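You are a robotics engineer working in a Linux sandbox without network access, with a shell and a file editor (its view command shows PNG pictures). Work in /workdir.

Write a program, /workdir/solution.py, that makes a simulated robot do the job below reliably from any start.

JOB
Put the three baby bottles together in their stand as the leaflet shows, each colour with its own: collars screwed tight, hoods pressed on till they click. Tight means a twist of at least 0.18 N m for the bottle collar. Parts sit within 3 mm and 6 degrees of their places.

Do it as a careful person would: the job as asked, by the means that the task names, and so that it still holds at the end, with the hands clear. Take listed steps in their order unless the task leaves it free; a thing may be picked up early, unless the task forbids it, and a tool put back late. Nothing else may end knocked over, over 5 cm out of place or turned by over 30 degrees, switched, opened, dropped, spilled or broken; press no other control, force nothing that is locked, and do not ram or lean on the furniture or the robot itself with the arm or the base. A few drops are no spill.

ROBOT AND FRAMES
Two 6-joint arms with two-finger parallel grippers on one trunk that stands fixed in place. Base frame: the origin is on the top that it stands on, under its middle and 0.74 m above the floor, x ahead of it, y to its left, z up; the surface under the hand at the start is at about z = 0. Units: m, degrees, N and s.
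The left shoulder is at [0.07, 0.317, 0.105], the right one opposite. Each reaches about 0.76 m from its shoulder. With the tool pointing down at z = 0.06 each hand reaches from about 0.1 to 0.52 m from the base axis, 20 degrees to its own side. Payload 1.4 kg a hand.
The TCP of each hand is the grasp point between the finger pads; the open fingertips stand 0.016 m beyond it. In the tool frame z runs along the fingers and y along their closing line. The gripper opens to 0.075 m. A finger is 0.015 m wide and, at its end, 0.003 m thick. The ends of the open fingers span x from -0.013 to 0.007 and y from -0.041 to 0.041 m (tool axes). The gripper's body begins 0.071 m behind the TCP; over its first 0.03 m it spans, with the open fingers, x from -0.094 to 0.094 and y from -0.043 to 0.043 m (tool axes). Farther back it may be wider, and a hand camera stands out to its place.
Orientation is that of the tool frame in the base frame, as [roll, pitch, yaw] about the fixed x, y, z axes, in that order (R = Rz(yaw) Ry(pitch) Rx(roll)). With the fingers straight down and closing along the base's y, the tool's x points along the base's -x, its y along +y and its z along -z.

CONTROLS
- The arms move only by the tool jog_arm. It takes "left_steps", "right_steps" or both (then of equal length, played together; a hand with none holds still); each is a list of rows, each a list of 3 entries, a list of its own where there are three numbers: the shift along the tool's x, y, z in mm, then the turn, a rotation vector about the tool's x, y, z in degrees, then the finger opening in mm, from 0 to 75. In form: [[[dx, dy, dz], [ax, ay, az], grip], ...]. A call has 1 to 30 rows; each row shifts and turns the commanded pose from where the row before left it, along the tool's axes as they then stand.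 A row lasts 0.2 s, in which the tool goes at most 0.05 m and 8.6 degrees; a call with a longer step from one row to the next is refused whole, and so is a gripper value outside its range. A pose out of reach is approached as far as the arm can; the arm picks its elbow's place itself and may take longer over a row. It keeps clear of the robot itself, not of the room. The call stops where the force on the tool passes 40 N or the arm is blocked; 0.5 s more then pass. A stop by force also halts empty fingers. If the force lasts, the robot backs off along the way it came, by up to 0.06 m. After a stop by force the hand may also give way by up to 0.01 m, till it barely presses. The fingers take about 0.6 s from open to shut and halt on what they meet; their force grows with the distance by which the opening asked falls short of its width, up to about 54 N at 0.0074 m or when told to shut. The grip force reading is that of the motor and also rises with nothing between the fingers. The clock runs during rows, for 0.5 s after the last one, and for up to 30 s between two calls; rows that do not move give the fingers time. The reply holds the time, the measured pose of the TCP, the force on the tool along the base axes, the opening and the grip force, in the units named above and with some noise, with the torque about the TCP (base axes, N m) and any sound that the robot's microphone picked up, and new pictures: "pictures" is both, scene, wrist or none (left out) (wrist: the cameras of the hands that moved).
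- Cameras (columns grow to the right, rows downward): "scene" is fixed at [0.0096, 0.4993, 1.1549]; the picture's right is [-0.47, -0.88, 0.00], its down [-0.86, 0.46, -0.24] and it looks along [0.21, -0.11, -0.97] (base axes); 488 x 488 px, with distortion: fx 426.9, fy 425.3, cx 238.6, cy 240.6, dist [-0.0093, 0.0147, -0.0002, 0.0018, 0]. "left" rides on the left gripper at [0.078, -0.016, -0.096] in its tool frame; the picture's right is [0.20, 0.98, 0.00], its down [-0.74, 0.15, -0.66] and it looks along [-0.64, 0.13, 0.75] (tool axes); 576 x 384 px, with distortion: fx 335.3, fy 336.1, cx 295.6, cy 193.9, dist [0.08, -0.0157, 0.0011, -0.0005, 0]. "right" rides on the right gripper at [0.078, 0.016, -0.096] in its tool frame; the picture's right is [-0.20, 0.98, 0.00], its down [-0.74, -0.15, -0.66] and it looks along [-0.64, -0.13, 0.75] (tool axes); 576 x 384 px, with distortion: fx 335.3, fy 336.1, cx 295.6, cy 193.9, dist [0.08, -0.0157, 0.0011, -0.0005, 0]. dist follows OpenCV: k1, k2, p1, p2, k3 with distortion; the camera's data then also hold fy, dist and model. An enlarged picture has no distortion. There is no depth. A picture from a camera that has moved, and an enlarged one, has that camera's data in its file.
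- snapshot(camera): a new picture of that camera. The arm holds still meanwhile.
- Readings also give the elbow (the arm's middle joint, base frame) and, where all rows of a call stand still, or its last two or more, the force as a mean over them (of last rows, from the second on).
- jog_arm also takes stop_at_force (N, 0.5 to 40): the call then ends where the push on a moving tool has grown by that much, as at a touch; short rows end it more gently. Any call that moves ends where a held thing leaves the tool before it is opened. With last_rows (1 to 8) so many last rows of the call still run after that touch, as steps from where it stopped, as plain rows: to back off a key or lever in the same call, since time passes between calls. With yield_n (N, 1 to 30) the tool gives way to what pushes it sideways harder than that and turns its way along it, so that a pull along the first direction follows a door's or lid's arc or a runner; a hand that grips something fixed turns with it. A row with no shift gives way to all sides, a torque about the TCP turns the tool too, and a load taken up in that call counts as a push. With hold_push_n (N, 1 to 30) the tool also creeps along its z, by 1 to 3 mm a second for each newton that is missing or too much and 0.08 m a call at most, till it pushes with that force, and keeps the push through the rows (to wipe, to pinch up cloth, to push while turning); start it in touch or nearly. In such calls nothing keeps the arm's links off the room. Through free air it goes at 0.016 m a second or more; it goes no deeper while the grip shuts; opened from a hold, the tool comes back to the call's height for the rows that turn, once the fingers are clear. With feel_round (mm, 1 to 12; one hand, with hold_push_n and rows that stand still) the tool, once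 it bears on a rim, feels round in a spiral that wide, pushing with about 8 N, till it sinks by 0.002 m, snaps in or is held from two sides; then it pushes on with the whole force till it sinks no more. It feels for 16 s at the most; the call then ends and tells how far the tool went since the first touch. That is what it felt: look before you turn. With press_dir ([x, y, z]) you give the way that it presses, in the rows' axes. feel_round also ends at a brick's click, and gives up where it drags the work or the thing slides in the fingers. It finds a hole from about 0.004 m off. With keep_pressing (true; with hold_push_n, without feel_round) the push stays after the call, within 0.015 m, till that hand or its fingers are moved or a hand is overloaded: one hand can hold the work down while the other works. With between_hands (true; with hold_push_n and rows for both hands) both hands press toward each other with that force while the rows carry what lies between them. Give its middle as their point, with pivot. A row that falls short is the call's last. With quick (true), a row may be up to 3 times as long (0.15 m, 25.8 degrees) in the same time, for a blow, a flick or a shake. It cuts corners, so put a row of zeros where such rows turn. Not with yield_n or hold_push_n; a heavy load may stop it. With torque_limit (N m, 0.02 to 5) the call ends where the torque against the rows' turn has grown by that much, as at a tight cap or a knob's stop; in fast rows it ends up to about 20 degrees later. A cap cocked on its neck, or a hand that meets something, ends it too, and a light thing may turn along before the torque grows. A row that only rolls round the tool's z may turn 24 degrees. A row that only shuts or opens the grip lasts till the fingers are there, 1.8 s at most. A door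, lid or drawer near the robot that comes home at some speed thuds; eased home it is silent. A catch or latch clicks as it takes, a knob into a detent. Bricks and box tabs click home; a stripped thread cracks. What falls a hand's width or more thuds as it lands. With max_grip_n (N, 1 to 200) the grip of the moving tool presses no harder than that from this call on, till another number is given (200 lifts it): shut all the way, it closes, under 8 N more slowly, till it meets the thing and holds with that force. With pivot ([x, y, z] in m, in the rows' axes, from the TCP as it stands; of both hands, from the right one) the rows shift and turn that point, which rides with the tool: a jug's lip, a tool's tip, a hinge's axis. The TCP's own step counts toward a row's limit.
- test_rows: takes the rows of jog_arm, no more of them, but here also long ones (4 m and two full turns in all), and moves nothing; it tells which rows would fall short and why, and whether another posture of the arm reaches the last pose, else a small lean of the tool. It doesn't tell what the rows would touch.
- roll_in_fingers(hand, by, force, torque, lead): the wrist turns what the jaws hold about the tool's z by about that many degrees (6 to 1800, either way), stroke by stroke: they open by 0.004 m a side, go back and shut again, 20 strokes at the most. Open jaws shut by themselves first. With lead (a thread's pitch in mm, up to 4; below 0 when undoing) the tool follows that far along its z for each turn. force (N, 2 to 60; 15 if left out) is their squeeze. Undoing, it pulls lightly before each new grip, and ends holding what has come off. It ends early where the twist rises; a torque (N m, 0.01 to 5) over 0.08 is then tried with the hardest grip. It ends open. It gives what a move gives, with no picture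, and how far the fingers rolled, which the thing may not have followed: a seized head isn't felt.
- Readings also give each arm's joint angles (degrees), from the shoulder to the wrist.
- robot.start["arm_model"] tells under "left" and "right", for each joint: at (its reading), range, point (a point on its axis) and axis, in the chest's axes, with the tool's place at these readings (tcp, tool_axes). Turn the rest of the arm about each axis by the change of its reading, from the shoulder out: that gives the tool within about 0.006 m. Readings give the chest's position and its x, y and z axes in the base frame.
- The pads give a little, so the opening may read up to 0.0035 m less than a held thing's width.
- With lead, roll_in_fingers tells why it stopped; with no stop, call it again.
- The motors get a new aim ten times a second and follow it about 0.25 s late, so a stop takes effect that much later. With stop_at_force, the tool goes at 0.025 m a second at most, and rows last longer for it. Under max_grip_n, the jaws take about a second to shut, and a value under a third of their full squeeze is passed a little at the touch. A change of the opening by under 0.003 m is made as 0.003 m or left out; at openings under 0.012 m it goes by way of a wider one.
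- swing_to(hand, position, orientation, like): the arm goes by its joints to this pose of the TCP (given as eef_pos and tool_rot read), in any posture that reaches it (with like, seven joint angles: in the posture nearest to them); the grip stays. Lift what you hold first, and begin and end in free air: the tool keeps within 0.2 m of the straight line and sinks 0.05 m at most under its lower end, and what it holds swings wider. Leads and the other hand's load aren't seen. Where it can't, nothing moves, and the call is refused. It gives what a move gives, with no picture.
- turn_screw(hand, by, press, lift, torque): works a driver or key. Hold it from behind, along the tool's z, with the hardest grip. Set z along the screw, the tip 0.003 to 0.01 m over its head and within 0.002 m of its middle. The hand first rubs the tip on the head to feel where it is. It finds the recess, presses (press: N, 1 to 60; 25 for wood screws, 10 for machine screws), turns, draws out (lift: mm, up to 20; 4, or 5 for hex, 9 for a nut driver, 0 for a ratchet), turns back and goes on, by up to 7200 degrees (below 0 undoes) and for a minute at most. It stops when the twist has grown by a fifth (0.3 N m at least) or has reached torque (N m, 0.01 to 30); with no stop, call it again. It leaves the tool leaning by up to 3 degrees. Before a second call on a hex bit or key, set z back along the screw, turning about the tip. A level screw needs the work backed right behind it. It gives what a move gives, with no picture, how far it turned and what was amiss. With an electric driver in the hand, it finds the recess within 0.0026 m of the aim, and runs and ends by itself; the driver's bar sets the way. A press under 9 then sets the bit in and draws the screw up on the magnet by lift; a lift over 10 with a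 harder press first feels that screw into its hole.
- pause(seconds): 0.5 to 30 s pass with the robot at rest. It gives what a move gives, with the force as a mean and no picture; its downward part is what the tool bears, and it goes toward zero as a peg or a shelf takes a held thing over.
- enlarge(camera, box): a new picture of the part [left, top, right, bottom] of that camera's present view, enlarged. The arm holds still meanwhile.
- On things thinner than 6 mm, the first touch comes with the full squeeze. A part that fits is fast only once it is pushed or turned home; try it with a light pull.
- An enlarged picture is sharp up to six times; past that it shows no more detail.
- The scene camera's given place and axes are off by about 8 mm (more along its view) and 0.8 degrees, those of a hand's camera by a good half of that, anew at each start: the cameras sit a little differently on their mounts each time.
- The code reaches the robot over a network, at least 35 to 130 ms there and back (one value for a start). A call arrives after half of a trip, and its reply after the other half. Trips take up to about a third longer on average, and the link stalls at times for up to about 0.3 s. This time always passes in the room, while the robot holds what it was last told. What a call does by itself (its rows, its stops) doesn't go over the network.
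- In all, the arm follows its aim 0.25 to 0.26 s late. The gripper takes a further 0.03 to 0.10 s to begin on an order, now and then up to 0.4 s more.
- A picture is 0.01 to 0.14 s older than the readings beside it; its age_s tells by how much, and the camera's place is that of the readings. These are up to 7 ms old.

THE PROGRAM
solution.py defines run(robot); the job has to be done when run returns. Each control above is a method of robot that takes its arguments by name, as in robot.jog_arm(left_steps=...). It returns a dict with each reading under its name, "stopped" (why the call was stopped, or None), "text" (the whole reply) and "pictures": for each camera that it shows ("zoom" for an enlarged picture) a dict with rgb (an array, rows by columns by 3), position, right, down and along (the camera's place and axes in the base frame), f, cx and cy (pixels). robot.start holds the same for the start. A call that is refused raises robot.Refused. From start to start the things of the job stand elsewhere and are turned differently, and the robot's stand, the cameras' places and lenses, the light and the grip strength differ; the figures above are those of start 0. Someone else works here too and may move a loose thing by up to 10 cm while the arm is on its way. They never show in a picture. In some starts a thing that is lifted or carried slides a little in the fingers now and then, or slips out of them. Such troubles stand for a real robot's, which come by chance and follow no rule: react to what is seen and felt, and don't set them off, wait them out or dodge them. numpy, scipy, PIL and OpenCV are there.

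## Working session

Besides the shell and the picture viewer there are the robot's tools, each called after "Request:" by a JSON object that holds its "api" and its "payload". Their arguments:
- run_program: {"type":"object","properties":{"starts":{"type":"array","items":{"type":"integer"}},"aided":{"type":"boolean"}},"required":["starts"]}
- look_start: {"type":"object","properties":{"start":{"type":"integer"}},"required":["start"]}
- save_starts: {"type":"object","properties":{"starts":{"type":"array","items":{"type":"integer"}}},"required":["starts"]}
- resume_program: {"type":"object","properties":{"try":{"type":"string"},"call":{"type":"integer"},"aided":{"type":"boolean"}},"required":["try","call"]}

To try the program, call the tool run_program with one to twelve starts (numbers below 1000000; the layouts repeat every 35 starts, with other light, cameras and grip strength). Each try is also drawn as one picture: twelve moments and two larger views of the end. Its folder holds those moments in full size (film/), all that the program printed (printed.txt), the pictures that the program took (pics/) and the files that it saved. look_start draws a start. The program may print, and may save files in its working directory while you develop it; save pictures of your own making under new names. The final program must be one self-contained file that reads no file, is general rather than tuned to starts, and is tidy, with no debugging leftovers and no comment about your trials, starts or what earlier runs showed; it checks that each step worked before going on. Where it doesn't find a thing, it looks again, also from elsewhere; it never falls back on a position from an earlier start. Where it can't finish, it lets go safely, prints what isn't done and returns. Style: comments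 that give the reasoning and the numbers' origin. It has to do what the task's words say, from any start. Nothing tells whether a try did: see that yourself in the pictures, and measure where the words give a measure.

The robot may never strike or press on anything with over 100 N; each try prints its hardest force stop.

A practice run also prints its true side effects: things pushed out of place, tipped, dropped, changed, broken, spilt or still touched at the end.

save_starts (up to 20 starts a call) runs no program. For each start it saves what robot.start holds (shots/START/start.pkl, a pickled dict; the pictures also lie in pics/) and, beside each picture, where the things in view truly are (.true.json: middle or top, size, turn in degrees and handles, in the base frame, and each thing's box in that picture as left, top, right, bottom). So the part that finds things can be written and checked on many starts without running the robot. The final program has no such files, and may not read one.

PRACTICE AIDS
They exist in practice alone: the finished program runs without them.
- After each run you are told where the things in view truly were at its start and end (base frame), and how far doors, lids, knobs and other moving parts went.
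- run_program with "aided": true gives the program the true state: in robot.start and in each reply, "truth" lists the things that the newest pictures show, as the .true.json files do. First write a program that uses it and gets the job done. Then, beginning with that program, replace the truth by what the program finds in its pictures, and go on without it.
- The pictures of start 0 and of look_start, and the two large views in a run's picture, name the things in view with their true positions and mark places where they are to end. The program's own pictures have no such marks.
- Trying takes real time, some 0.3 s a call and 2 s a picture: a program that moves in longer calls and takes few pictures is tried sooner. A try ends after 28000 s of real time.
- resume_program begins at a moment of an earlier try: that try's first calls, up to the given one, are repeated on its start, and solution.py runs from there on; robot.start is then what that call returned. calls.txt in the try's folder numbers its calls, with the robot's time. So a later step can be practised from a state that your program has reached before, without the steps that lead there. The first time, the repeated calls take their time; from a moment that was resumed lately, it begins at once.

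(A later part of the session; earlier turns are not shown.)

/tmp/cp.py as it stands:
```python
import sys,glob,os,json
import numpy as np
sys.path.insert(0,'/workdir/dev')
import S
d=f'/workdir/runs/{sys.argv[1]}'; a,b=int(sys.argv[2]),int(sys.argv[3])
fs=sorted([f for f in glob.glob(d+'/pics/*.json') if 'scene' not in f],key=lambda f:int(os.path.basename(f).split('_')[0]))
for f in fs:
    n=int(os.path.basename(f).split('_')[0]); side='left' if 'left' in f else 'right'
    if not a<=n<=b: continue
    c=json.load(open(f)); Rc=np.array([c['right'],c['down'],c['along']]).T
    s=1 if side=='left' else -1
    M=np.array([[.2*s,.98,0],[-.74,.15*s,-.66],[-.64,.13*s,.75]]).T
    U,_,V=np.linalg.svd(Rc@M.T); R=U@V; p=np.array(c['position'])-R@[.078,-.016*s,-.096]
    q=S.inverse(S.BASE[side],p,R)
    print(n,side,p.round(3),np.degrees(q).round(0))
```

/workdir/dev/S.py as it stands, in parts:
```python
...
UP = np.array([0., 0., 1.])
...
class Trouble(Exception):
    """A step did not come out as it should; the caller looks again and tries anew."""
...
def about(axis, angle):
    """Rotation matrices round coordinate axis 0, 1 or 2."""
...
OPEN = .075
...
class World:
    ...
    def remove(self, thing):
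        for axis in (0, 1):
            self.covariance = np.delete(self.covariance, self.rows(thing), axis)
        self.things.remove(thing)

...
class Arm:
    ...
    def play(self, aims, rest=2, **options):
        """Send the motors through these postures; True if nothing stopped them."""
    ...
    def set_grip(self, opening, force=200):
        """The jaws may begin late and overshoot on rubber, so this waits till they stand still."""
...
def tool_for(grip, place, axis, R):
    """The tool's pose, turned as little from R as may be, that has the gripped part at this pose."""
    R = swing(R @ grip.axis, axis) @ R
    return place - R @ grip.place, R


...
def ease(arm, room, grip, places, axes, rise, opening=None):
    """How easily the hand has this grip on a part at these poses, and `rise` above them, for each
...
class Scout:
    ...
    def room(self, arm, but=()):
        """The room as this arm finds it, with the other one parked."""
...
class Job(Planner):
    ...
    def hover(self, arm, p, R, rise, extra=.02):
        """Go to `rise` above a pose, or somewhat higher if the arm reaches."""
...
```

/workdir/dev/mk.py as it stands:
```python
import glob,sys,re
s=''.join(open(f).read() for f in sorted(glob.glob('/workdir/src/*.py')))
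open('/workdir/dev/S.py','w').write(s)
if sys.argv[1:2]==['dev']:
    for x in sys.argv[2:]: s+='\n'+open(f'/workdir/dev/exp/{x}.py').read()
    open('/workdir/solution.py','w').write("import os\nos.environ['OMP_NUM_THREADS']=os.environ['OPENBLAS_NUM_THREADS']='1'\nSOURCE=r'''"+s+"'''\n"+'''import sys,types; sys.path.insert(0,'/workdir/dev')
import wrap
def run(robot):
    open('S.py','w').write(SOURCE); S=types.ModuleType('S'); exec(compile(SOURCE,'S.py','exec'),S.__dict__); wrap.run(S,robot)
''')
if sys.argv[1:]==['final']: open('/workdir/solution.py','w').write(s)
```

View /workdir/v/c.png

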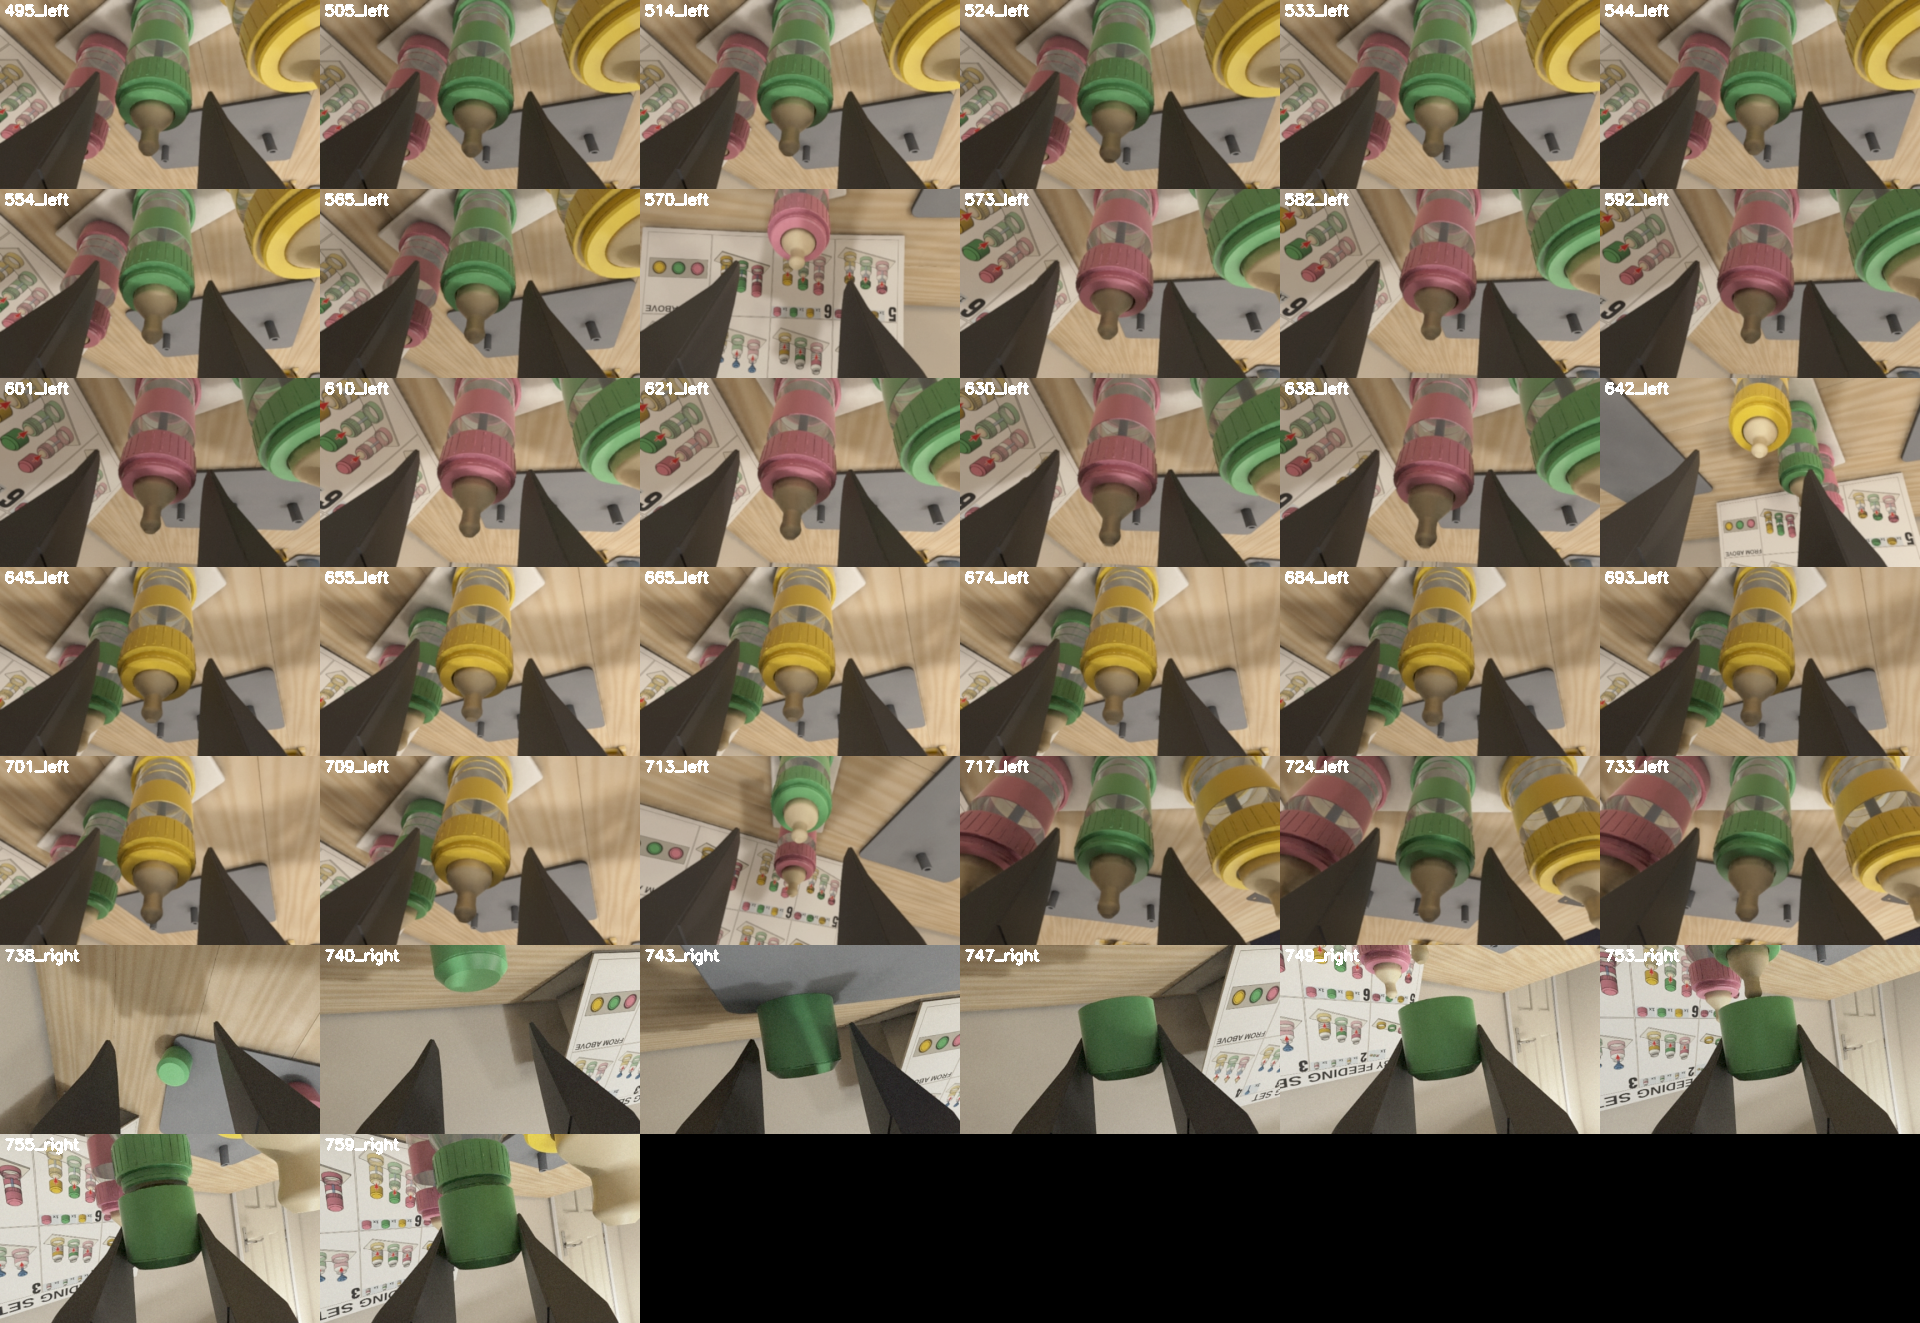

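```bash
cd /workdir && python3 - <<'E'
L=[l.split() for l in open('runs/038_start2014/calls.txt')]
prev=0; row=[]
for n,t,_,name in L:
    n,t=int(n),float(t)
    if 425<n<700:
        if name=='snapshot': print(n,' '.join(row)); row=[]
        else: row.append(f'{t-prev:.1f}')
    prev=t
E
python3 /tmp/cp.py 038_start2014 470 735 | cut -c1-90
```

```text
426 
429 2.3 3.2
438 1.3 2.0 0.8 1.2 5.4 0.8 1.4 5.4
447 1.2 2.0 0.8 1.2 5.4 0.8 1.2 5.4
456 1.2 2.0 0.8 1.8 5.4 0.8 1.2 5.4
465 1.3 2.2 0.8 1.2 5.4 0.8 1.2 5.4
474 1.3 2.0 0.8 1.1 5.8 0.8 1.2 5.4
483 1.3 2.0 0.8 1.2 9.0 1.0 1.2 5.6
493 1.2 1.0 2.0 0.8 1.7 9.0 0.8 1.2 5.4
503 1.3 1.0 2.0 0.8 1.7 9.0 0.8 1.2 5.6
513 1.3 1.0 2.0 0.9 1.7 9.0 0.8 1.2 5.4
518 3.5 2.0 1.2 1.5
521 2.2 3.2
530 1.2 2.0 0.8 1.2 5.4 0.8 1.2 5.4
539 1.2 2.0 0.8 1.2 5.4 0.8 1.2 5.4
548 1.2 2.0 0.8 1.2 5.4 0.8 1.3 5.4
557 1.1 2.0 0.8 1.7 5.4 0.8 1.2 5.4
567 1.2 1.0 2.0 0.8 1.7 5.8 0.8 1.2 5.4
576 1.1 1.0 2.0 0.8 1.7 6.1 1.2 3.6
584 1.2 1.9 0.8 1.2 1.2 1.2 1.0
588 3.4 2.0 2.6
591 2.3 3.2
600 1.2 2.0 0.8 1.2 5.4 0.8 1.2 5.4
610 1.2 1.0 2.0 0.8 1.2 5.4 0.8 1.2 5.6
619 1.2 2.0 0.8 1.2 5.4 0.8 1.2 5.6
628 1.2 2.0 1.0 1.6 5.4 0.8 1.3 5.4
637 1.2 2.1 0.8 1.2 6.2 0.8 1.2 5.4
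645 1.3 2.0 0.8 1.1 5.3 1.2 3.8
653 1.3 2.0 0.8 1.1 1.4 1.2 1.2
657 3.5 2.0 2.5
660 2.4 3.2
667 2.3 0.7 1.3 3.8 1.2 2.6
676 1.3 1.0 2.0 0.8 1.7 2.3 1.2 1.4
681 3.5 2.0 4.0 6.3
683 4.2
686 1.5 2.6
690 2.2 0.8 2.0
692 3.8
695 1.4 1.0
697 1.5
471 left [0.466 0.215 0.204] [-12.  14.  74.  61.  -1.  -4.]
473 left [0.382 0.191 0.195] [-19.  14.  72.  80.   0.  -1.]
476 left [0.383 0.185 0.137] [-17.  11.  88.  74.  -9. -77.]
486 left [0.383 0.184 0.135] [-17.  12.  89.  73.  -9. -77.]
495 left [0.383 0.185 0.135] [-17.  12.  89.  74.  -9. -78.]
505 left [0.384 0.184 0.135] [-17.  12.  88.  73.  -9. -77.]
514 left [0.384 0.185 0.134] [-17.  12.  88.  73.  -9. -77.]
524 left [0.385 0.185 0.131] [-17.  12.  89.  73.  -9. -77.]
533 left [0.386 0.186 0.133] [-17.  12.  88.  73.  -9. -77.]
544 left [0.386 0.186 0.135] [-17.  12.  88.  74.  -9. -77.]
554 left [0.385 0.186 0.135] [-17.  12.  88.  74.  -9. -77.]
565 left [0.386 0.185 0.136] [-17.  12.  88.  74.  -9. -77.]
570 left [0.464 0.215 0.195] [-12.  29.  52.  81.   0.  -3.]
573 left [0.47  0.208 0.137] [-12.  29.  64.  80. -14. -83.]
582 left [0.472 0.207 0.138] [-12.  30.  63.  80. -14. -83.]
592 left [0.471 0.208 0.136] [-12.  29.  64.  80. -14. -83.]
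601 left [0.472 0.209 0.134] [-12.  29.  64.  79. -14. -83.]
610 left [0.472 0.209 0.132] [-12.  29.  65.  79. -14. -83.]
621 left [0.472 0.209 0.131] [-12.  29.  65.  79. -14. -83.]
630 left [0.472 0.208 0.127] [-12.  29.  66.  78. -14. -85.]
638 left [0.47  0.21  0.126] [-12.  29.  67.  78. -15. -85.]
642 left [0.296 0.166 0.193] [-29.  -1.  90.  78.   0.  -2.]
645 left [0.299 0.162 0.135] [-26.  -3. 105.  72.  -9. -78.]
655 left [0.297 0.162 0.136] [-27.  -4. 105.  72.  -9. -78.]
665 left [0.298 0.162 0.136] [-27.  -3. 105.  72.  -9. -78.]
674 left [0.299 0.161 0.134] [-27.  -4. 105.  71.  -9. -78.]
684 left [0.298 0.161 0.134] [-27.  -3. 105.  72.  -9. -78.]
693 left [0.298 0.16  0.133] [-27.  -3. 105.  72.  -9. -78.]
701 left [0.297 0.161 0.128] [-27.  -4. 107.  71.  -9. -80.]
709 left [0.295 0.162 0.128] [-27.  -4. 107.  71.  -9. -80.]
713 left [0.382 0.189 0.188] [-17.  13.  74.  79.  -4. -29.]
717 left [0.387 0.189 0.129] [ -16.   12.   90.   77.  -10. -108.]
724 left [0.387 0.188 0.128] [ -17.   12.   90.   78.   -9. -111.]
733 left [0.386 0.189 0.127] [ -17.   12.   90.   77.   -9. -110.]
```

```bash
cd /workdir && time python3 dev/plan3.py plate root
```

```text
605 relays 41
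(13, 'bottle', 0) NOGRIP    was NOGRIP
(13, 'collar', 2) l30h14 seat0.4    was l30h14 seat0.4
(13, 'hood', 2) l35h28 seat0.4    was l35h28 seat0.4
(13, 'screw', 2) seat0.4    was seat0.4
real	2m49.738s
user	5m30.704s
sys	0m1.828s
```

```bash
cd /workdir && cat > dev/exp/bybase.py <<'E'

_put=Job.put; _rng=np.random.default_rng(); _todo=list(_rng.choice(['vent','teat','teat','collar','hood'],2,replace=False)); _seen=Counter()
def put_(self,arm,stack,R):
    part=arm.load; _seen[part.kind]+=1
    if part.kind in _todo and _seen[part.kind]>=2:
        _todo.remove(part.kind)
        for _ in range(200):
            s=_rng.choice([-1,1]); x=_rng.uniform(.05,.17); y=_rng.uniform(.14,.26)
            if x<.125 and y>.175: continue
            place=np.array([x,s*y,.05]); axis=about(2,_rng.uniform(0,6.3))@about(1,_rng.uniform(0,1.5))@UP
            score,RR=ease(arm,self.room(arm),part,place[None],axis[None],.03)
            if score.max()>.6: break
        else: return _put(self,arm,stack,R)
        self.hover(arm,*tool_for(part,place,axis,RR[0,score.argmax()]),0,.001); arm.goal=None
        g=arm.grip; arm.set_grip(min(arm.opening+.02,OPEN)); arm.play([],rest=3); arm.set_grip(g,12)
        print('DROP',part,place)
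        raise Trouble(f'dropped {part.kind} on purpose')
    return _put(self,arm,stack,R)
Job.put=put_
E
python3 dev/mk.py dev bybase
```

```text
(no output)
```

Request:
{"api": "run_program", "payload": {"starts": [1,2,3,4,28,29,30,31,33,34,48,26]}}

```text
start 1: the program ran to its end; ended at 1429 s after 822 calls; force stops 0; side effects: none; picture: runs/040_start1/film.png
truly, at the start (base frame, m): bottle stand middle [0.311, -0.221, 0.016], turned -153.0 degrees; bottle teat middle [0.202, 0.136, 0.023], turned 79.0 degrees; baby bottle middle [0.455, 0.182, 0.063], turned 14.0 degrees; bottle vent middle [0.325, -0.038, 0.017], turned -119.0 degrees; bottle teat middle [0.392, 0.021, 0.027], turned 151.0 degrees; baby bottle middle [0.206, 0.277, 0.026], turned 4.0 degrees; bottle vent middle [0.465, 0.014, 0.02], turned -56.0 degrees; bottle teat middle [0.53, -0.002, 0.027], turned -52.0 degrees; bottle collar middle [0.48, -0.435, 0.022], turned -71.0 degrees; teat hood middle [0.375, -0.646, 0.032], turned 25.0 degrees; bottle collar middle [0.276, -0.575, 0.022], turned 8.0 degrees; teat hood middle [0.449, -0.54, 0.032], turned 101.0 degrees; bottle collar middle [0.4, -0.426, 0.021], turned -10.0 degrees; teat hood middle [0.185, -0.662, 0.028], turned 166.0 degrees; drying board middle [0.375, 0.085, 0.022], turned -90.0 degrees; yellow towel middle [0.284, 0.496, 0.015], its own corners [[0.179, 0.369, 0.001], [0.37, 0.378, 0.002], [0.381, 0.619, 0.001], [0.188, 0.613, 0.001]], 33% lying open
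truly, at the end (base frame, m): bottle stand middle [0.312, -0.221, 0.016], turned -153.0 degrees; baby bottle middle [0.391, -0.181, 0.064], turned -145.0 degrees; bottle vent middle [0.391, -0.181, 0.09], turned 43.0 degrees; bottle teat middle [0.234, -0.261, 0.146], turned -122.0 degrees; baby bottle middle [0.312, -0.221, 0.064], turned -120.0 degrees; bottle vent middle [0.312, -0.221, 0.09], turned 120.0 degrees; bottle teat middle [0.312, -0.22, 0.146], turned 36.0 degrees; baby bottle middle [0.234, -0.26, 0.064], turned 87.0 degrees; bottle vent middle [0.234, -0.26, 0.09], turned 16.0 degrees; bottle teat middle [0.392, -0.182, 0.146], turned -129.0 degrees; bottle collar middle [0.391, -0.181, 0.12], turned -124.0 degrees; teat hood middle [0.391, -0.181, 0.15], turned 87.0 degrees; bottle collar middle [0.312, -0.221, 0.12], turned -102.0 degrees; teat hood middle [0.312, -0.221, 0.15], turned 150.0 degrees; bottle collar middle [0.234, -0.26, 0.12], turned 119.0 degrees; teat hood middle [0.234, -0.26, 0.15], turned -36.0 degrees
183 the right arm was stopped in row 6 (right hand): the held thing left the tool; th
326 dropped teat on purpose
END [6.0, 6.0, 6.0] MB 230 troubles 4 calls 822 robot 1429 wall 2206 cpu 85

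start 2: the program ran to its end; ended at 1753 s after 947 calls; force stops 2, the hardest at 49 N; side effects: none; picture: runs/040_start2/film.png
truly, at the start (base frame, m): bottle stand middle [0.374, 0.225, 0.016], turned -72.0 degrees; baby bottle middle [0.31, 0.734, 0.026], turned 2.0 degrees; bottle vent middle [0.114, 0.434, 0.012], turned 172.0 degrees; bottle teat middle [0.187, 0.473, 0.027], turned -59.0 degrees; baby bottle middle [0.565, 0.492, 0.026], turned 93.0 degrees; bottle vent middle [0.397, 0.605, 0.02], turned -7.0 degrees; bottle teat middle [0.369, 0.449, 0.027], turned 28.0 degrees; baby bottle middle [0.076, 0.549, 0.026], turned -82.0 degrees; bottle vent middle [0.291, 0.452, 0.02], turned 163.0 degrees; bottle teat middle [0.461, 0.417, 0.027], turned -118.0 degrees; bottle collar middle [0.462, -0.045, 0.022], turned -46.0 degrees; teat hood middle [0.322, -0.051, 0.032], turned -173.0 degrees; teat hood middle [0.329, 0.018, 0.032], turned 86.0 degrees; bottle collar middle [0.312, -0.23, 0.019], turned -67.0 degrees; teat hood middle [0.179, -0.166, 0.032], turned 163.0 degrees; drying board middle [0.325, -0.095, 0.004], turned -90.0 degrees
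truly, at the end (base frame, m): bottle stand middle [0.374, 0.225, 0.016], turned -72.0 degrees; baby bottle middle [0.348, 0.308, 0.064], turned 62.0 degrees; baby bottle middle [0.374, 0.225, 0.064], turned 129.0 degrees; baby bottle middle [0.401, 0.141, 0.064], turned 36.0 degrees; bottle vent middle [0.348, 0.308, 0.09], turned -32.0 degrees; bottle collar middle [0.348, 0.308, 0.12], turned -142.0 degrees; teat hood middle [0.348, 0.308, 0.15], turned -119.0 degrees; bottle collar middle [0.374, 0.225, 0.12], turned 149.0 degrees; teat hood middle [0.374, 0.225, 0.15], turned 137.0 degrees; bottle collar middle [0.401, 0.141, 0.12], turned -87.0 degrees; teat hood middle [0.401, 0.141, 0.15], turned -170.0 degrees; drying board middle [0.325, 0.535, 0.022], turned -90.0 degrees
368 dropped teat on purpose
472 dropped collar on purpose
END [6.0, 6.0, 6.0] MB 239 troubles 11 calls 947 robot 1753 wall 2593 cpu 158

start 3: the program ran to its end; ended at 2505 s after 1358 calls; force stops 0; side effects: none; picture: runs/040_start3/film.png
truly, at the start (base frame, m): bottle stand middle [0.36, 0.314, 0.016], turned -13.0 degrees; baby bottle middle [0.412, 0.64, 0.063], turned 19.0 degrees; bottle vent middle [0.222, 0.485, 0.016], turned -101.0 degrees; bottle teat middle [0.205, 0.667, 0.023], turned 18.0 degrees; baby bottle middle [0.486, 0.648, 0.063], turned -92.0 degrees; bottle vent middle [0.559, 0.589, 0.017], turned -142.0 degrees; bottle teat middle [0.329, 0.718, 0.024], turned 109.0 degrees; baby bottle middle [0.074, 0.458, 0.055], turned 178.0 degrees; bottle vent middle [0.445, 0.783, 0.012], turned -147.0 degrees; bottle teat middle [0.452, 0.504, 0.027], turned -115.0 degrees; bottle collar middle [0.524, 0.059, 0.022], turned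 92.0 degrees; teat hood middle [0.344, -0.173, 0.029], turned 89.0 degrees; bottle collar middle [0.224, 0.062, 0.021], turned 26.0 degrees; teat hood middle [0.41, -0.169, 0.03], turned 1.0 degrees; bottle collar middle [0.419, 0.04, 0.022], turned -160.0 degrees; teat hood middle [0.239, -0.18, 0.028], turned 41.0 degrees
truly, at the end (base frame, m): bottle stand middle [0.36, 0.314, 0.016], turned -13.0 degrees; baby bottle middle [0.274, 0.334, 0.064], turned -114.0 degrees; bottle vent middle [0.36, 0.314, 0.09], turned 69.0 degrees; baby bottle middle [0.36, 0.314, 0.064], turned -132.0 degrees; bottle vent middle [0.275, 0.334, 0.09], turned 26.0 degrees; bottle teat middle [0.275, 0.333, 0.146], turned 71.0 degrees; baby bottle middle [0.446, 0.295, 0.064], turned 24.0 degrees; bottle collar middle [0.274, 0.334, 0.12], turned 7.0 degrees; teat hood middle [0.309, 0.281, 0.035], turned -170.0 degrees; bottle collar middle [0.36, 0.314, 0.12], turned -22.0 degrees; teat hood middle [0.36, 0.314, 0.15], turned 13.0 degrees; bottle collar middle [0.446, 0.295, 0.12], turned 121.0 degrees; teat hood middle [0.446, 0.295, 0.15], turned 124.0 degrees; drying board middle [0.391, 0.591, 0.022], turned -90.0 degrees
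212 the grip on the blue vent failed at 0 mm
290 the blue vent does not sit in its place
END [6.0, 5.0, 6.0] MB 235 troubles 64 calls 1358 robot 2505 wall 3176 cpu 208

start 4: the program ran to its end; ended at 7290 s after 3522 calls; force stops 0; side effects: none; picture: runs/040_start4/film.png
truly, at the start (base frame, m): bottle stand middle [0.312, 0.228, 0.016], turned 19.0 degrees; baby bottle middle [0.622, 0.563, 0.026], turned 98.0 degrees; bottle vent middle [0.203, 0.614, 0.017], turned 90.0 degrees; bottle teat middle [0.111, 0.497, 0.019], turned -24.0 degrees; baby bottle middle [0.349, 0.788, 0.026], turned -173.0 degrees; bottle vent middle [0.305, 0.569, 0.02], turned 9.0 degrees; bottle teat middle [0.429, 0.683, 0.027], turned 124.0 degrees; baby bottle middle [0.254, 0.787, 0.026], turned -8.0 degrees; bottle vent middle [0.513, 0.469, 0.016], turned 38.0 degrees; bottle teat middle [0.413, 0.622, 0.027], turned -90.0 degrees; bottle collar middle [0.495, 0.075, 0.02], turned 41.0 degrees; teat hood middle [0.466, -0.18, 0.03], turned 60.0 degrees; bottle collar middle [0.209, 0.022, 0.02], turned -127.0 degrees; teat hood middle [0.347, -0.154, 0.032], turned 25.0 degrees; bottle collar middle [0.376, -0.048, 0.022], turned 113.0 degrees; teat hood middle [0.247, -0.162, 0.03], turned 89.0 degrees
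truly, at the end (base frame, m): bottle stand middle [0.312, 0.228, 0.016], turned 19.0 degrees; baby bottle middle [0.236, 0.179, 0.069], turned 58.0 degrees; bottle vent middle [0.396, 0.257, 0.09], turned 11.0 degrees; baby bottle middle [0.312, 0.228, 0.064], turned 147.0 degrees; bottle vent middle [0.313, 0.228, 0.09], turned -140.0 degrees; bottle teat middle [0.126, 0.215, 0.019], turned 45.0 degrees; baby bottle middle [0.396, 0.256, 0.064], turned 125.0 degrees; bottle vent middle [0.508, 0.466, 0.016], turned 38.0 degrees; bottle collar middle [0.495, 0.075, 0.02], turned 41.0 degrees; teat hood middle [0.466, -0.18, 0.03], turned 60.0 degrees; bottle collar middle [0.312, 0.228, 0.12], turned -89.0 degrees; teat hood middle [0.312, 0.228, 0.15], turned 61.0 degrees; bottle collar middle [0.396, 0.256, 0.12], turned 35.0 degrees; teat hood middle [0.396, 0.256, 0.15], turned 168.0 degrees; drying board middle [0.375, 0.585, 0.022], turned -90.0 degrees
115 the left arm was stopped in row 5 (left hand): the held thing left the tool; the 
194 the left arm was stopped in row 27 (left hand): the held thing left the tool; the
END [6.0, 1.0, 6.0] MB 290 troubles 52 calls 3522 robot 7290 wall 7492 cpu 658

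start 28: the program ran to its end; ended at 2069 s after 1098 calls; force stops 0; side effects: none; picture: runs/040_start28/film.png
truly, at the start (base frame, m): bottle stand middle [0.279, 0.203, 0.016], turned -174.0 degrees; baby bottle middle [0.25, 0.711, 0.063], turned 0.0 degrees; bottle vent middle [0.064, 0.676, 0.012], turned 92.0 degrees; bottle teat middle [0.134, 0.564, 0.027], turned -35.0 degrees; baby bottle middle [0.368, 0.7, 0.063], turned 17.0 degrees; bottle vent middle [0.227, 0.582, 0.02], turned 145.0 degrees; bottle teat middle [0.448, 0.532, 0.019], turned -101.0 degrees; baby bottle middle [0.15, 0.642, 0.063], turned -13.0 degrees; bottle vent middle [0.206, 0.477, 0.016], turned 90.0 degrees; bottle teat middle [0.325, 0.493, 0.027], turned 151.0 degrees; bottle collar middle [0.293, 0.083, 0.019], turned -130.0 degrees; teat hood middle [0.284, -0.144, 0.032], turned 56.0 degrees; bottle collar middle [0.139, -0.176, 0.022], turned 12.0 degrees; teat hood middle [0.409, -0.109, 0.032], turned 50.0 degrees; bottle collar middle [0.276, -0.032, 0.022], turned 159.0 degrees; teat hood middle [0.105, -0.059, 0.032], turned -165.0 degrees
truly, at the end (base frame, m): bottle stand middle [0.279, 0.203, 0.016], turned -174.0 degrees; baby bottle middle [0.366, 0.212, 0.064], turned 162.0 degrees; baby bottle middle [0.279, 0.203, 0.064], turned -164.0 degrees; bottle vent middle [0.28, 0.202, 0.09], turned 75.0 degrees; baby bottle middle [0.192, 0.194, 0.064], turned 23.0 degrees; bottle vent middle [0.366, 0.213, 0.09], turned -24.0 degrees; bottle collar middle [0.366, 0.212, 0.12], turned 179.0 degrees; teat hood middle [0.366, 0.212, 0.15], turned 106.0 degrees; bottle collar middle [0.279, 0.203, 0.12], turned -103.0 degrees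; teat hood middle [0.279, 0.203, 0.15], turned 69.0 degrees; bottle collar middle [0.192, 0.194, 0.12], turned -7.0 degrees; teat hood middle [0.192, 0.194, 0.15], turned 134.0 degrees; drying board middle [0.266, 0.595, 0.022], turned -95.0 degrees
140 the left arm was stopped in row 17 (left hand): the held thing left the tool; the
354 dropped teat on purpose
END [6.0, 6.0, 6.0] MB 230 troubles 17 calls 1098 robot 2069 wall 3035 cpu 149

start 29: the program ran to its end; ended at 1460 s after 838 calls; force stops 0; side effects: none; picture: runs/040_start29/film.png
truly, at the start (base frame, m): bottle stand middle [0.378, 0.036, 0.016], turned -4.0 degrees; baby bottle middle [0.375, 0.45, 0.063], turned -90.0 degrees; bottle vent middle [0.182, 0.323, 0.012], turned -134.0 degrees; baby bottle middle [0.439, 0.287, 0.063], turned -126.0 degrees; bottle vent middle [0.375, 0.373, 0.05], turned -90.0 degrees; bottle teat middle [0.549, 0.33, 0.023], turned 72.0 degrees; baby bottle middle [0.302, 0.479, 0.063], turned 171.0 degrees; bottle vent middle [0.534, 0.405, 0.017], turned -161.0 degrees; bottle teat middle [0.521, 0.256, 0.024], turned -147.0 degrees; bottle collar middle [0.315, -0.195, 0.022], turned -79.0 degrees; teat hood middle [0.34, -0.348, 0.032], turned 61.0 degrees; bottle collar middle [0.238, -0.163, 0.022], turned -15.0 degrees; teat hood middle [0.422, -0.276, 0.032], turned 92.0 degrees; bottle collar middle [0.471, -0.367, 0.022], turned -161.0 degrees; teat hood middle [0.256, -0.309, 0.032], turned 172.0 degrees; drying board middle [0.346, -0.253, 0.004], turned -99.0 degrees
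truly, at the end (base frame, m): bottle stand middle [0.379, 0.036, 0.016], turned -4.0 degrees; baby bottle middle [0.292, 0.042, 0.064], turned -114.0 degrees; baby bottle middle [0.38, 0.036, 0.064], turned 174.0 degrees; baby bottle middle [0.467, 0.029, 0.064], turned -31.0 degrees; bottle collar middle [0.292, 0.042, 0.12], turned -176.0 degrees; teat hood middle [0.292, 0.042, 0.15], turned 43.0 degrees; bottle collar middle [0.38, 0.036, 0.12], turned -103.0 degrees; teat hood middle [0.38, 0.036, 0.15], turned 145.0 degrees; bottle collar middle [0.467, 0.029, 0.12], turned 18.0 degrees; teat hood middle [0.467, 0.029, 0.15], turned 139.0 degrees; drip dish middle [0.095, 0.765, 0.023], turned -90.0 degrees; wooden knob middle [0.008, 0.765, 0.028], turned -90.0 degrees; drying board middle [0.375, 0.385, 0.022], turned -90.0 degrees; drying board middle [0.346, -0.253, 0.004], turned -99.0 degrees; drying board middle [0.055, 0.81, 0.004], turned -90.0 degrees; yellow towel middle [0.284, 0.796, 0.015], its own corners [[0.179, 0.669, 0.001], [0.37, 0.678, 0.002], [0.381, 0.919, 0.001], [0.188, 0.913, 0.001]], 33% lying open
213 dropped vent on purpose
224 the left arm was out of reach
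END [6.0, 6.0, 6.0] MB 238 troubles 4 calls 838 robot 1460 wall 2277 cpu 93

start 30: the program ran to its end; ended at 1491 s after 868 calls; force stops 0; side effects: feeder vent1 is still touched; picture: runs/040_start30/film.png
truly, at the start (base frame, m): bottle stand middle [0.425, 0.161, 0.016], turned 54.0 degrees; baby bottle middle [0.401, 0.582, 0.063], turned 147.0 degrees; bottle vent middle [0.225, 0.418, 0.016], turned -77.0 degrees; bottle teat middle [0.079, 0.451, 0.019], turned 138.0 degrees; baby bottle middle [0.527, 0.578, 0.063], turned 23.0 degrees; bottle vent middle [0.317, 0.441, 0.02], turned 148.0 degrees; bottle teat middle [0.423, 0.371, 0.027], turned -95.0 degrees; baby bottle middle [0.259, 0.687, 0.026], turned 6.0 degrees; bottle vent middle [0.424, 0.5, 0.02], turned 162.0 degrees; bottle teat middle [0.512, 0.354, 0.024], turned 147.0 degrees; bottle collar middle [0.547, -0.094, 0.02], turned -153.0 degrees; bottle collar middle [0.268, -0.153, 0.022], turned -19.0 degrees; teat hood middle [0.438, -0.28, 0.029], turned 169.0 degrees; bottle collar middle [0.446, -0.118, 0.022], turned 120.0 degrees; teat hood middle [0.286, -0.262, 0.032], turned 175.0 degrees; drying board middle [0.379, -0.146, 0.004], turned -92.0 degrees
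truly, at the end (base frame, m): bottle stand middle [0.426, 0.161, 0.016], turned 53.0 degrees; baby bottle middle [0.374, 0.09, 0.064], turned 26.0 degrees; bottle vent middle [0.479, 0.232, 0.09], turned 74.0 degrees; bottle teat middle [0.141, 0.244, 0.011], turned -15.0 degrees; baby bottle middle [0.427, 0.161, 0.064], turned -23.0 degrees; bottle vent middle [0.116, 0.305, 0.042], turned -153.0 degrees; baby bottle middle [0.479, 0.231, 0.064], turned -142.0 degrees; bottle vent middle [0.375, 0.09, 0.09], turned -18.0 degrees; bottle collar middle [0.374, 0.09, 0.12], turned 111.0 degrees; teat hood middle [0.374, 0.09, 0.15], turned -147.0 degrees; bottle collar middle [0.268, -0.153, 0.022], turned -19.0 degrees; teat hood middle [0.437, -0.28, 0.029], turned 169.0 degrees; bottle collar middle [0.479, 0.231, 0.12], turned 16.0 degrees; teat hood middle [0.479, 0.231, 0.15], turned -131.0 degrees; drying board middle [0.375, 0.485, 0.022], turned -90.0 degrees; drip dish middle [0.095, 0.865, 0.023], turned -90.0 degrees
280 dropped vent on purpose
322 no grip on the blue vent, and no way to push it
END [2.0, 6.0, 6.0] MB 235 troubles 49 calls 868 robot 1491 wall 2128 cpu 157

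start 31: the program ran to its end; ended at 1592 s after 869 calls; force stops 0; side effects: none; picture: runs/040_start31/film.png
truly, at the start (base frame, m): bottle stand middle [0.296, -0.042, 0.016], turned 123.0 degrees; baby bottle middle [0.336, 0.366, 0.063], turned -92.0 degrees; bottle vent middle [0.173, 0.161, 0.012], turned 167.0 degrees; bottle teat middle [0.245, 0.174, 0.024], turned -51.0 degrees; baby bottle middle [0.581, 0.34, 0.026], turned 93.0 degrees; bottle vent middle [0.437, 0.204, 0.02], turned -125.0 degrees; bottle teat middle [0.315, 0.324, 0.027], turned -116.0 degrees; baby bottle middle [0.254, 0.397, 0.063], turned 44.0 degrees; bottle vent middle [0.401, 0.384, 0.02], turned 57.0 degrees; bottle teat middle [0.547, 0.412, 0.019], turned 113.0 degrees; bottle collar middle [0.323, -0.468, 0.02], turned -148.0 degrees; teat hood middle [0.32, -0.287, 0.032], turned -32.0 degrees; bottle collar middle [0.211, -0.242, 0.021], turned 129.0 degrees; teat hood middle [0.463, -0.21, 0.03], turned 71.0 degrees; bottle collar middle [0.41, -0.307, 0.022], turned 168.0 degrees; teat hood middle [0.219, -0.382, 0.032], turned -92.0 degrees
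truly, at the end (base frame, m): bottle stand middle [0.296, -0.042, 0.016], turned 123.0 degrees; baby bottle middle [0.344, -0.116, 0.064], turned 115.0 degrees; bottle vent middle [0.248, 0.032, 0.09], turned -155.0 degrees; baby bottle middle [0.296, -0.042, 0.064], turned 24.0 degrees; bottle vent middle [0.296, -0.042, 0.09], turned 31.0 degrees; bottle teat middle [0.248, 0.032, 0.146], turned -104.0 degrees; baby bottle middle [0.248, 0.032, 0.064], turned -36.0 degrees; bottle vent middle [0.343, -0.115, 0.09], turned -26.0 degrees; bottle collar middle [0.344, -0.116, 0.12], turned 146.0 degrees; teat hood middle [0.344, -0.116, 0.15], turned -68.0 degrees; bottle collar middle [0.296, -0.042, 0.12], turned 50.0 degrees; teat hood middle [0.296, -0.042, 0.15], turned 35.0 degrees; bottle collar middle [0.248, 0.032, 0.12], turned 85.0 degrees; yellow towel middle [0.284, 0.696, 0.015], its own corners [[0.179, 0.569, 0.001], [0.37, 0.578, 0.002], [0.381, 0.819, 0.001], [0.188, 0.813, 0.001]], 33% lying open; drying board middle [0.334, 0.301, 0.022], turned -92.0 degrees; drying board middle [0.37, -0.34, 0.004], turned -89.0 degrees
289 the grip on the beige teat failed at 9 mm
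335 dropped teat on purpose
END [6.0, 6.0, 6.0] MB 235 troubles 7 calls 869 robot 1592 wall 2332 cpu 110

start 33: the program ran to its end; ended at 1442 s after 827 calls; force stops 0; side effects: none; picture: runs/040_start33/film.png
truly, at the start (base frame, m): bottle stand middle [0.423, -0.255, 0.016], turned -113.0 degrees; baby bottle middle [0.355, 0.178, 0.063], turned -49.0 degrees; bottle teat middle [0.178, 0.08, 0.019], turned -31.0 degrees; baby bottle middle [0.445, 0.17, 0.063], turned 101.0 degrees; bottle vent middle [0.555, 0.129, 0.017], turned -56.0 degrees; bottle teat middle [0.394, -0.017, 0.027], turned 34.0 degrees; baby bottle middle [0.152, -0.049, 0.055], turned -115.0 degrees; bottle vent middle [0.444, 0.088, 0.02], turned 121.0 degrees; bottle teat middle [0.505, -0.016, 0.027], turned 60.0 degrees; bottle collar middle [0.478, -0.508, 0.022], turned -161.0 degrees; teat hood middle [0.479, -0.674, 0.03], turned -47.0 degrees; bottle collar middle [0.151, -0.591, 0.014], turned -20.0 degrees; teat hood middle [0.502, -0.586, 0.032], turned -99.0 degrees; bottle collar middle [0.395, -0.506, 0.022], turned 45.0 degrees; teat hood middle [0.301, -0.599, 0.032], turned 31.0 degrees; drying board middle [0.375, 0.085, 0.022], turned -90.0 degrees
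truly, at the end (base frame, m): bottle stand middle [0.424, -0.255, 0.016], turned -113.0 degrees; baby bottle middle [0.458, -0.174, 0.064], turned -81.0 degrees; baby bottle middle [0.425, -0.256, 0.064], turned 19.0 degrees; baby bottle middle [0.39, -0.336, 0.064], turned 143.0 degrees; teat hood middle [0.458, -0.174, 0.15], turned -105.0 degrees; bottle collar middle [0.425, -0.256, 0.12], turned -45.0 degrees; teat hood middle [0.425, -0.256, 0.15], turned -53.0 degrees; bottle collar middle [0.39, -0.336, 0.12], turned -41.0 degrees; teat hood middle [0.39, -0.336, 0.15], turned 72.0 degrees; wooden knob middle [0.008, 0.465, 0.028], turned -90.0 degrees; drip grid middle [0.095, 0.562, 0.017], turned -90.0 degrees; drying board middle [0.055, 0.51, 0.004], turned -90.0 degrees; brush head middle [0.008, 0.562, 0.029], turned -90.0 degrees; yellow towel middle [0.284, 0.496, 0.015], its own corners [[0.179, 0.369, 0.001], [0.37, 0.378, 0.002], [0.381, 0.619, 0.001], [0.188, 0.613, 0.001]], 33% lying open; drying board middle [0.38, -0.542, 0.004], turned -91.0 degrees
254 dropped vent on purpose
701 dropped hood on purpose
END [6.0, 6.0, 6.0] MB 233 troubles 2 calls 827 robot 1442 wall 2191 cpu 90

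start 34: the program ran to its end; ended at 1541 s after 851 calls; force stops 0; side effects: none; picture: runs/040_start34/film.png
truly, at the start (base frame, m): bottle stand middle [0.354, 0.158, 0.016], turned 125.0 degrees; baby bottle middle [0.343, 0.554, 0.063], turned 123.0 degrees; bottle vent middle [0.143, 0.438, 0.012], turned 134.0 degrees; bottle teat middle [0.208, 0.352, 0.019], turned 177.0 degrees; baby bottle middle [0.483, 0.59, 0.063], turned 173.0 degrees; bottle vent middle [0.288, 0.417, 0.02], turned 71.0 degrees; bottle teat middle [0.392, 0.471, 0.027], turned -151.0 degrees; baby bottle middle [0.253, 0.596, 0.063], turned 158.0 degrees; bottle vent middle [0.511, 0.373, 0.017], turned -176.0 degrees; bottle teat middle [0.436, 0.359, 0.023], turned 145.0 degrees; bottle collar middle [0.513, -0.106, 0.022], turned -102.0 degrees; teat hood middle [0.374, -0.225, 0.032], turned 44.0 degrees; bottle collar middle [0.23, -0.057, 0.022], turned -48.0 degrees; teat hood middle [0.494, -0.258, 0.032], turned -171.0 degrees; bottle collar middle [0.333, -0.038, 0.022], turned 3.0 degrees; teat hood middle [0.233, -0.233, 0.032], turned -17.0 degrees
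truly, at the end (base frame, m): bottle stand middle [0.355, 0.158, 0.016], turned 125.0 degrees; baby bottle middle [0.405, 0.086, 0.064], turned 56.0 degrees; bottle vent middle [0.305, 0.23, 0.09], turned -135.0 degrees; baby bottle middle [0.355, 0.158, 0.064], turned 64.0 degrees; bottle vent middle [0.355, 0.159, 0.09], turned 71.0 degrees; baby bottle middle [0.304, 0.23, 0.064], turned -151.0 degrees; bottle collar middle [0.405, 0.086, 0.12], turned 154.0 degrees; teat hood middle [0.405, 0.086, 0.15], turned 129.0 degrees; bottle collar middle [0.355, 0.158, 0.12], turned -149.0 degrees; teat hood middle [0.355, 0.158, 0.15], turned -139.0 degrees; bottle collar middle [0.304, 0.23, 0.12], turned 73.0 degrees; teat hood middle [0.304, 0.23, 0.15], turned 30.0 degrees; drying board middle [0.357, 0.494, 0.022], turned -91.0 degrees
288 dropped teat on purpose
363 the right arm was stopped in row 5 (right hand): the held thing left the tool; th
END [6.0, 6.0, 6.0] MB 237 troubles 4 calls 851 robot 1541 wall 2331 cpu 92

start 48: the program ran to its end; ended at 1988 s after 1210 calls; force stops 0; side effects: none; picture: runs/040_start48/film.png
truly, at the start (base frame, m): bottle stand middle [0.262, 0.272, 0.016], turned 158.0 degrees; baby bottle middle [0.279, 0.787, 0.026], turned 178.0 degrees; bottle vent middle [0.096, 0.506, 0.017], turned 108.0 degrees; bottle teat middle [0.008, 0.533, 0.019], turned -7.0 degrees; baby bottle middle [0.417, 0.588, 0.063], turned -80.0 degrees; bottle vent middle [0.29, 0.613, 0.02], turned 73.0 degrees; bottle teat middle [0.339, 0.524, 0.027], turned -27.0 degrees; baby bottle middle [0.156, 0.69, 0.063], turned -60.0 degrees; bottle vent middle [0.419, 0.712, 0.016], turned 115.0 degrees; bottle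 teat middle [0.261, 0.454, 0.022], turned 102.0 degrees; teat hood middle [0.363, -0.143, 0.032], turned 111.0 degrees; bottle collar middle [0.157, 0.063, 0.022], turned 4.0 degrees; teat hood middle [0.373, -0.011, 0.032], turned 168.0 degrees; bottle collar middle [0.283, 0.03, 0.022], turned 83.0 degrees; teat hood middle [0.102, -0.104, 0.032], turned 49.0 degrees; leaflet middle [0.557, 0.262, 0.133], turned -92.0 degrees
truly, at the end (base frame, m): bottle stand middle [0.262, 0.272, 0.016], turned 158.0 degrees; baby bottle middle [0.344, 0.239, 0.064], turned 179.0 degrees; baby bottle middle [0.263, 0.271, 0.064], turned 113.0 degrees; baby bottle middle [0.181, 0.305, 0.064], turned -113.0 degrees; bottle collar middle [0.344, 0.239, 0.12], turned 137.0 degrees; teat hood middle [0.344, 0.239, 0.15], turned 175.0 degrees; bottle collar middle [0.263, 0.271, 0.12], turned -68.0 degrees; teat hood middle [0.263, 0.271, 0.15], turned -179.0 degrees; bottle collar middle [0.181, 0.305, 0.12], turned 50.0 degrees; teat hood middle [0.181, 0.305, 0.15], turned -150.0 degrees; drying board middle [0.275, 0.593, 0.022], turned -92.0 degrees
251 the left arm was stopped in row 7 (left hand): the held thing left the tool; the 
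292 dropped vent on purpose
END [6.0, 6.0, 6.0] MB 245 troubles 8 calls 1210 robot 1988 wall 3173 cpu 117

start 26: the program ran to its end; ended at 1646 s after 940 calls; force stops 0; side effects: none; picture: runs/040_start26/film.png
truly, at the start (base frame, m): bottle stand middle [0.328, -0.014, 0.016], turned 39.0 degrees; baby bottle middle [0.352, 0.487, 0.026], turned 2.0 degrees; bottle vent middle [0.196, 0.304, 0.012], turned 176.0 degrees; baby bottle middle [0.438, 0.361, 0.063], turned 122.0 degrees; bottle vent middle [0.352, 0.251, 0.02], turned -141.0 degrees; bottle teat middle [0.53, 0.175, 0.027], turned -167.0 degrees; baby bottle middle [0.266, 0.48, 0.026], turned -2.0 degrees; bottle vent middle [0.523, 0.287, 0.016], turned 81.0 degrees; bottle teat middle [0.458, 0.205, 0.027], turned 54.0 degrees; bottle collar middle [0.543, -0.348, 0.022], turned 179.0 degrees; teat hood middle [0.404, -0.315, 0.032], turned -123.0 degrees; bottle collar middle [0.239, -0.24, 0.019], turned 85.0 degrees; teat hood middle [0.326, -0.396, 0.032], turned 111.0 degrees; bottle collar middle [0.439, -0.238, 0.019], turned 173.0 degrees; teat hood middle [0.212, -0.363, 0.029], turned -101.0 degrees; drying board middle [0.375, 0.285, 0.022], turned -90.0 degrees
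truly, at the end (base frame, m): bottle stand middle [0.329, -0.014, 0.016], turned 39.0 degrees; baby bottle middle [0.261, -0.07, 0.064], turned 23.0 degrees; baby bottle middle [0.398, 0.042, 0.064], turned 115.0 degrees; teat hood middle [0.328, -0.014, 0.15], turned 141.0 degrees; bottle collar middle [0.398, 0.042, 0.12], turned 29.0 degrees; teat hood middle [0.398, 0.042, 0.15], turned -154.0 degrees; drip dish middle [0.095, 0.665, 0.023], turned -90.0 degrees; wooden knob middle [0.008, 0.665, 0.028], turned -90.0 degrees; drying board middle [0.055, 0.71, 0.004], turned -90.0 degrees; yellow towel middle [0.284, 0.695, 0.014], its own corners [[0.158, 0.566, 0.001], [0.37, 0.578, 0.002], [0.381, 0.819, 0.001], [0.188, 0.813, 0.001]], 34% lying open; drying board middle [0.384, -0.368, 0.004], turned -93.0 degrees; drying board middle [0.375, 0.285, 0.022], turned -90.0 degrees
340 dropped teat on purpose
406 the right arm was out of reach
END [6.0, 6.0, 6.0] MB 234 troubles 4 calls 940 robot 1646 wall 2437 cpu 116
```

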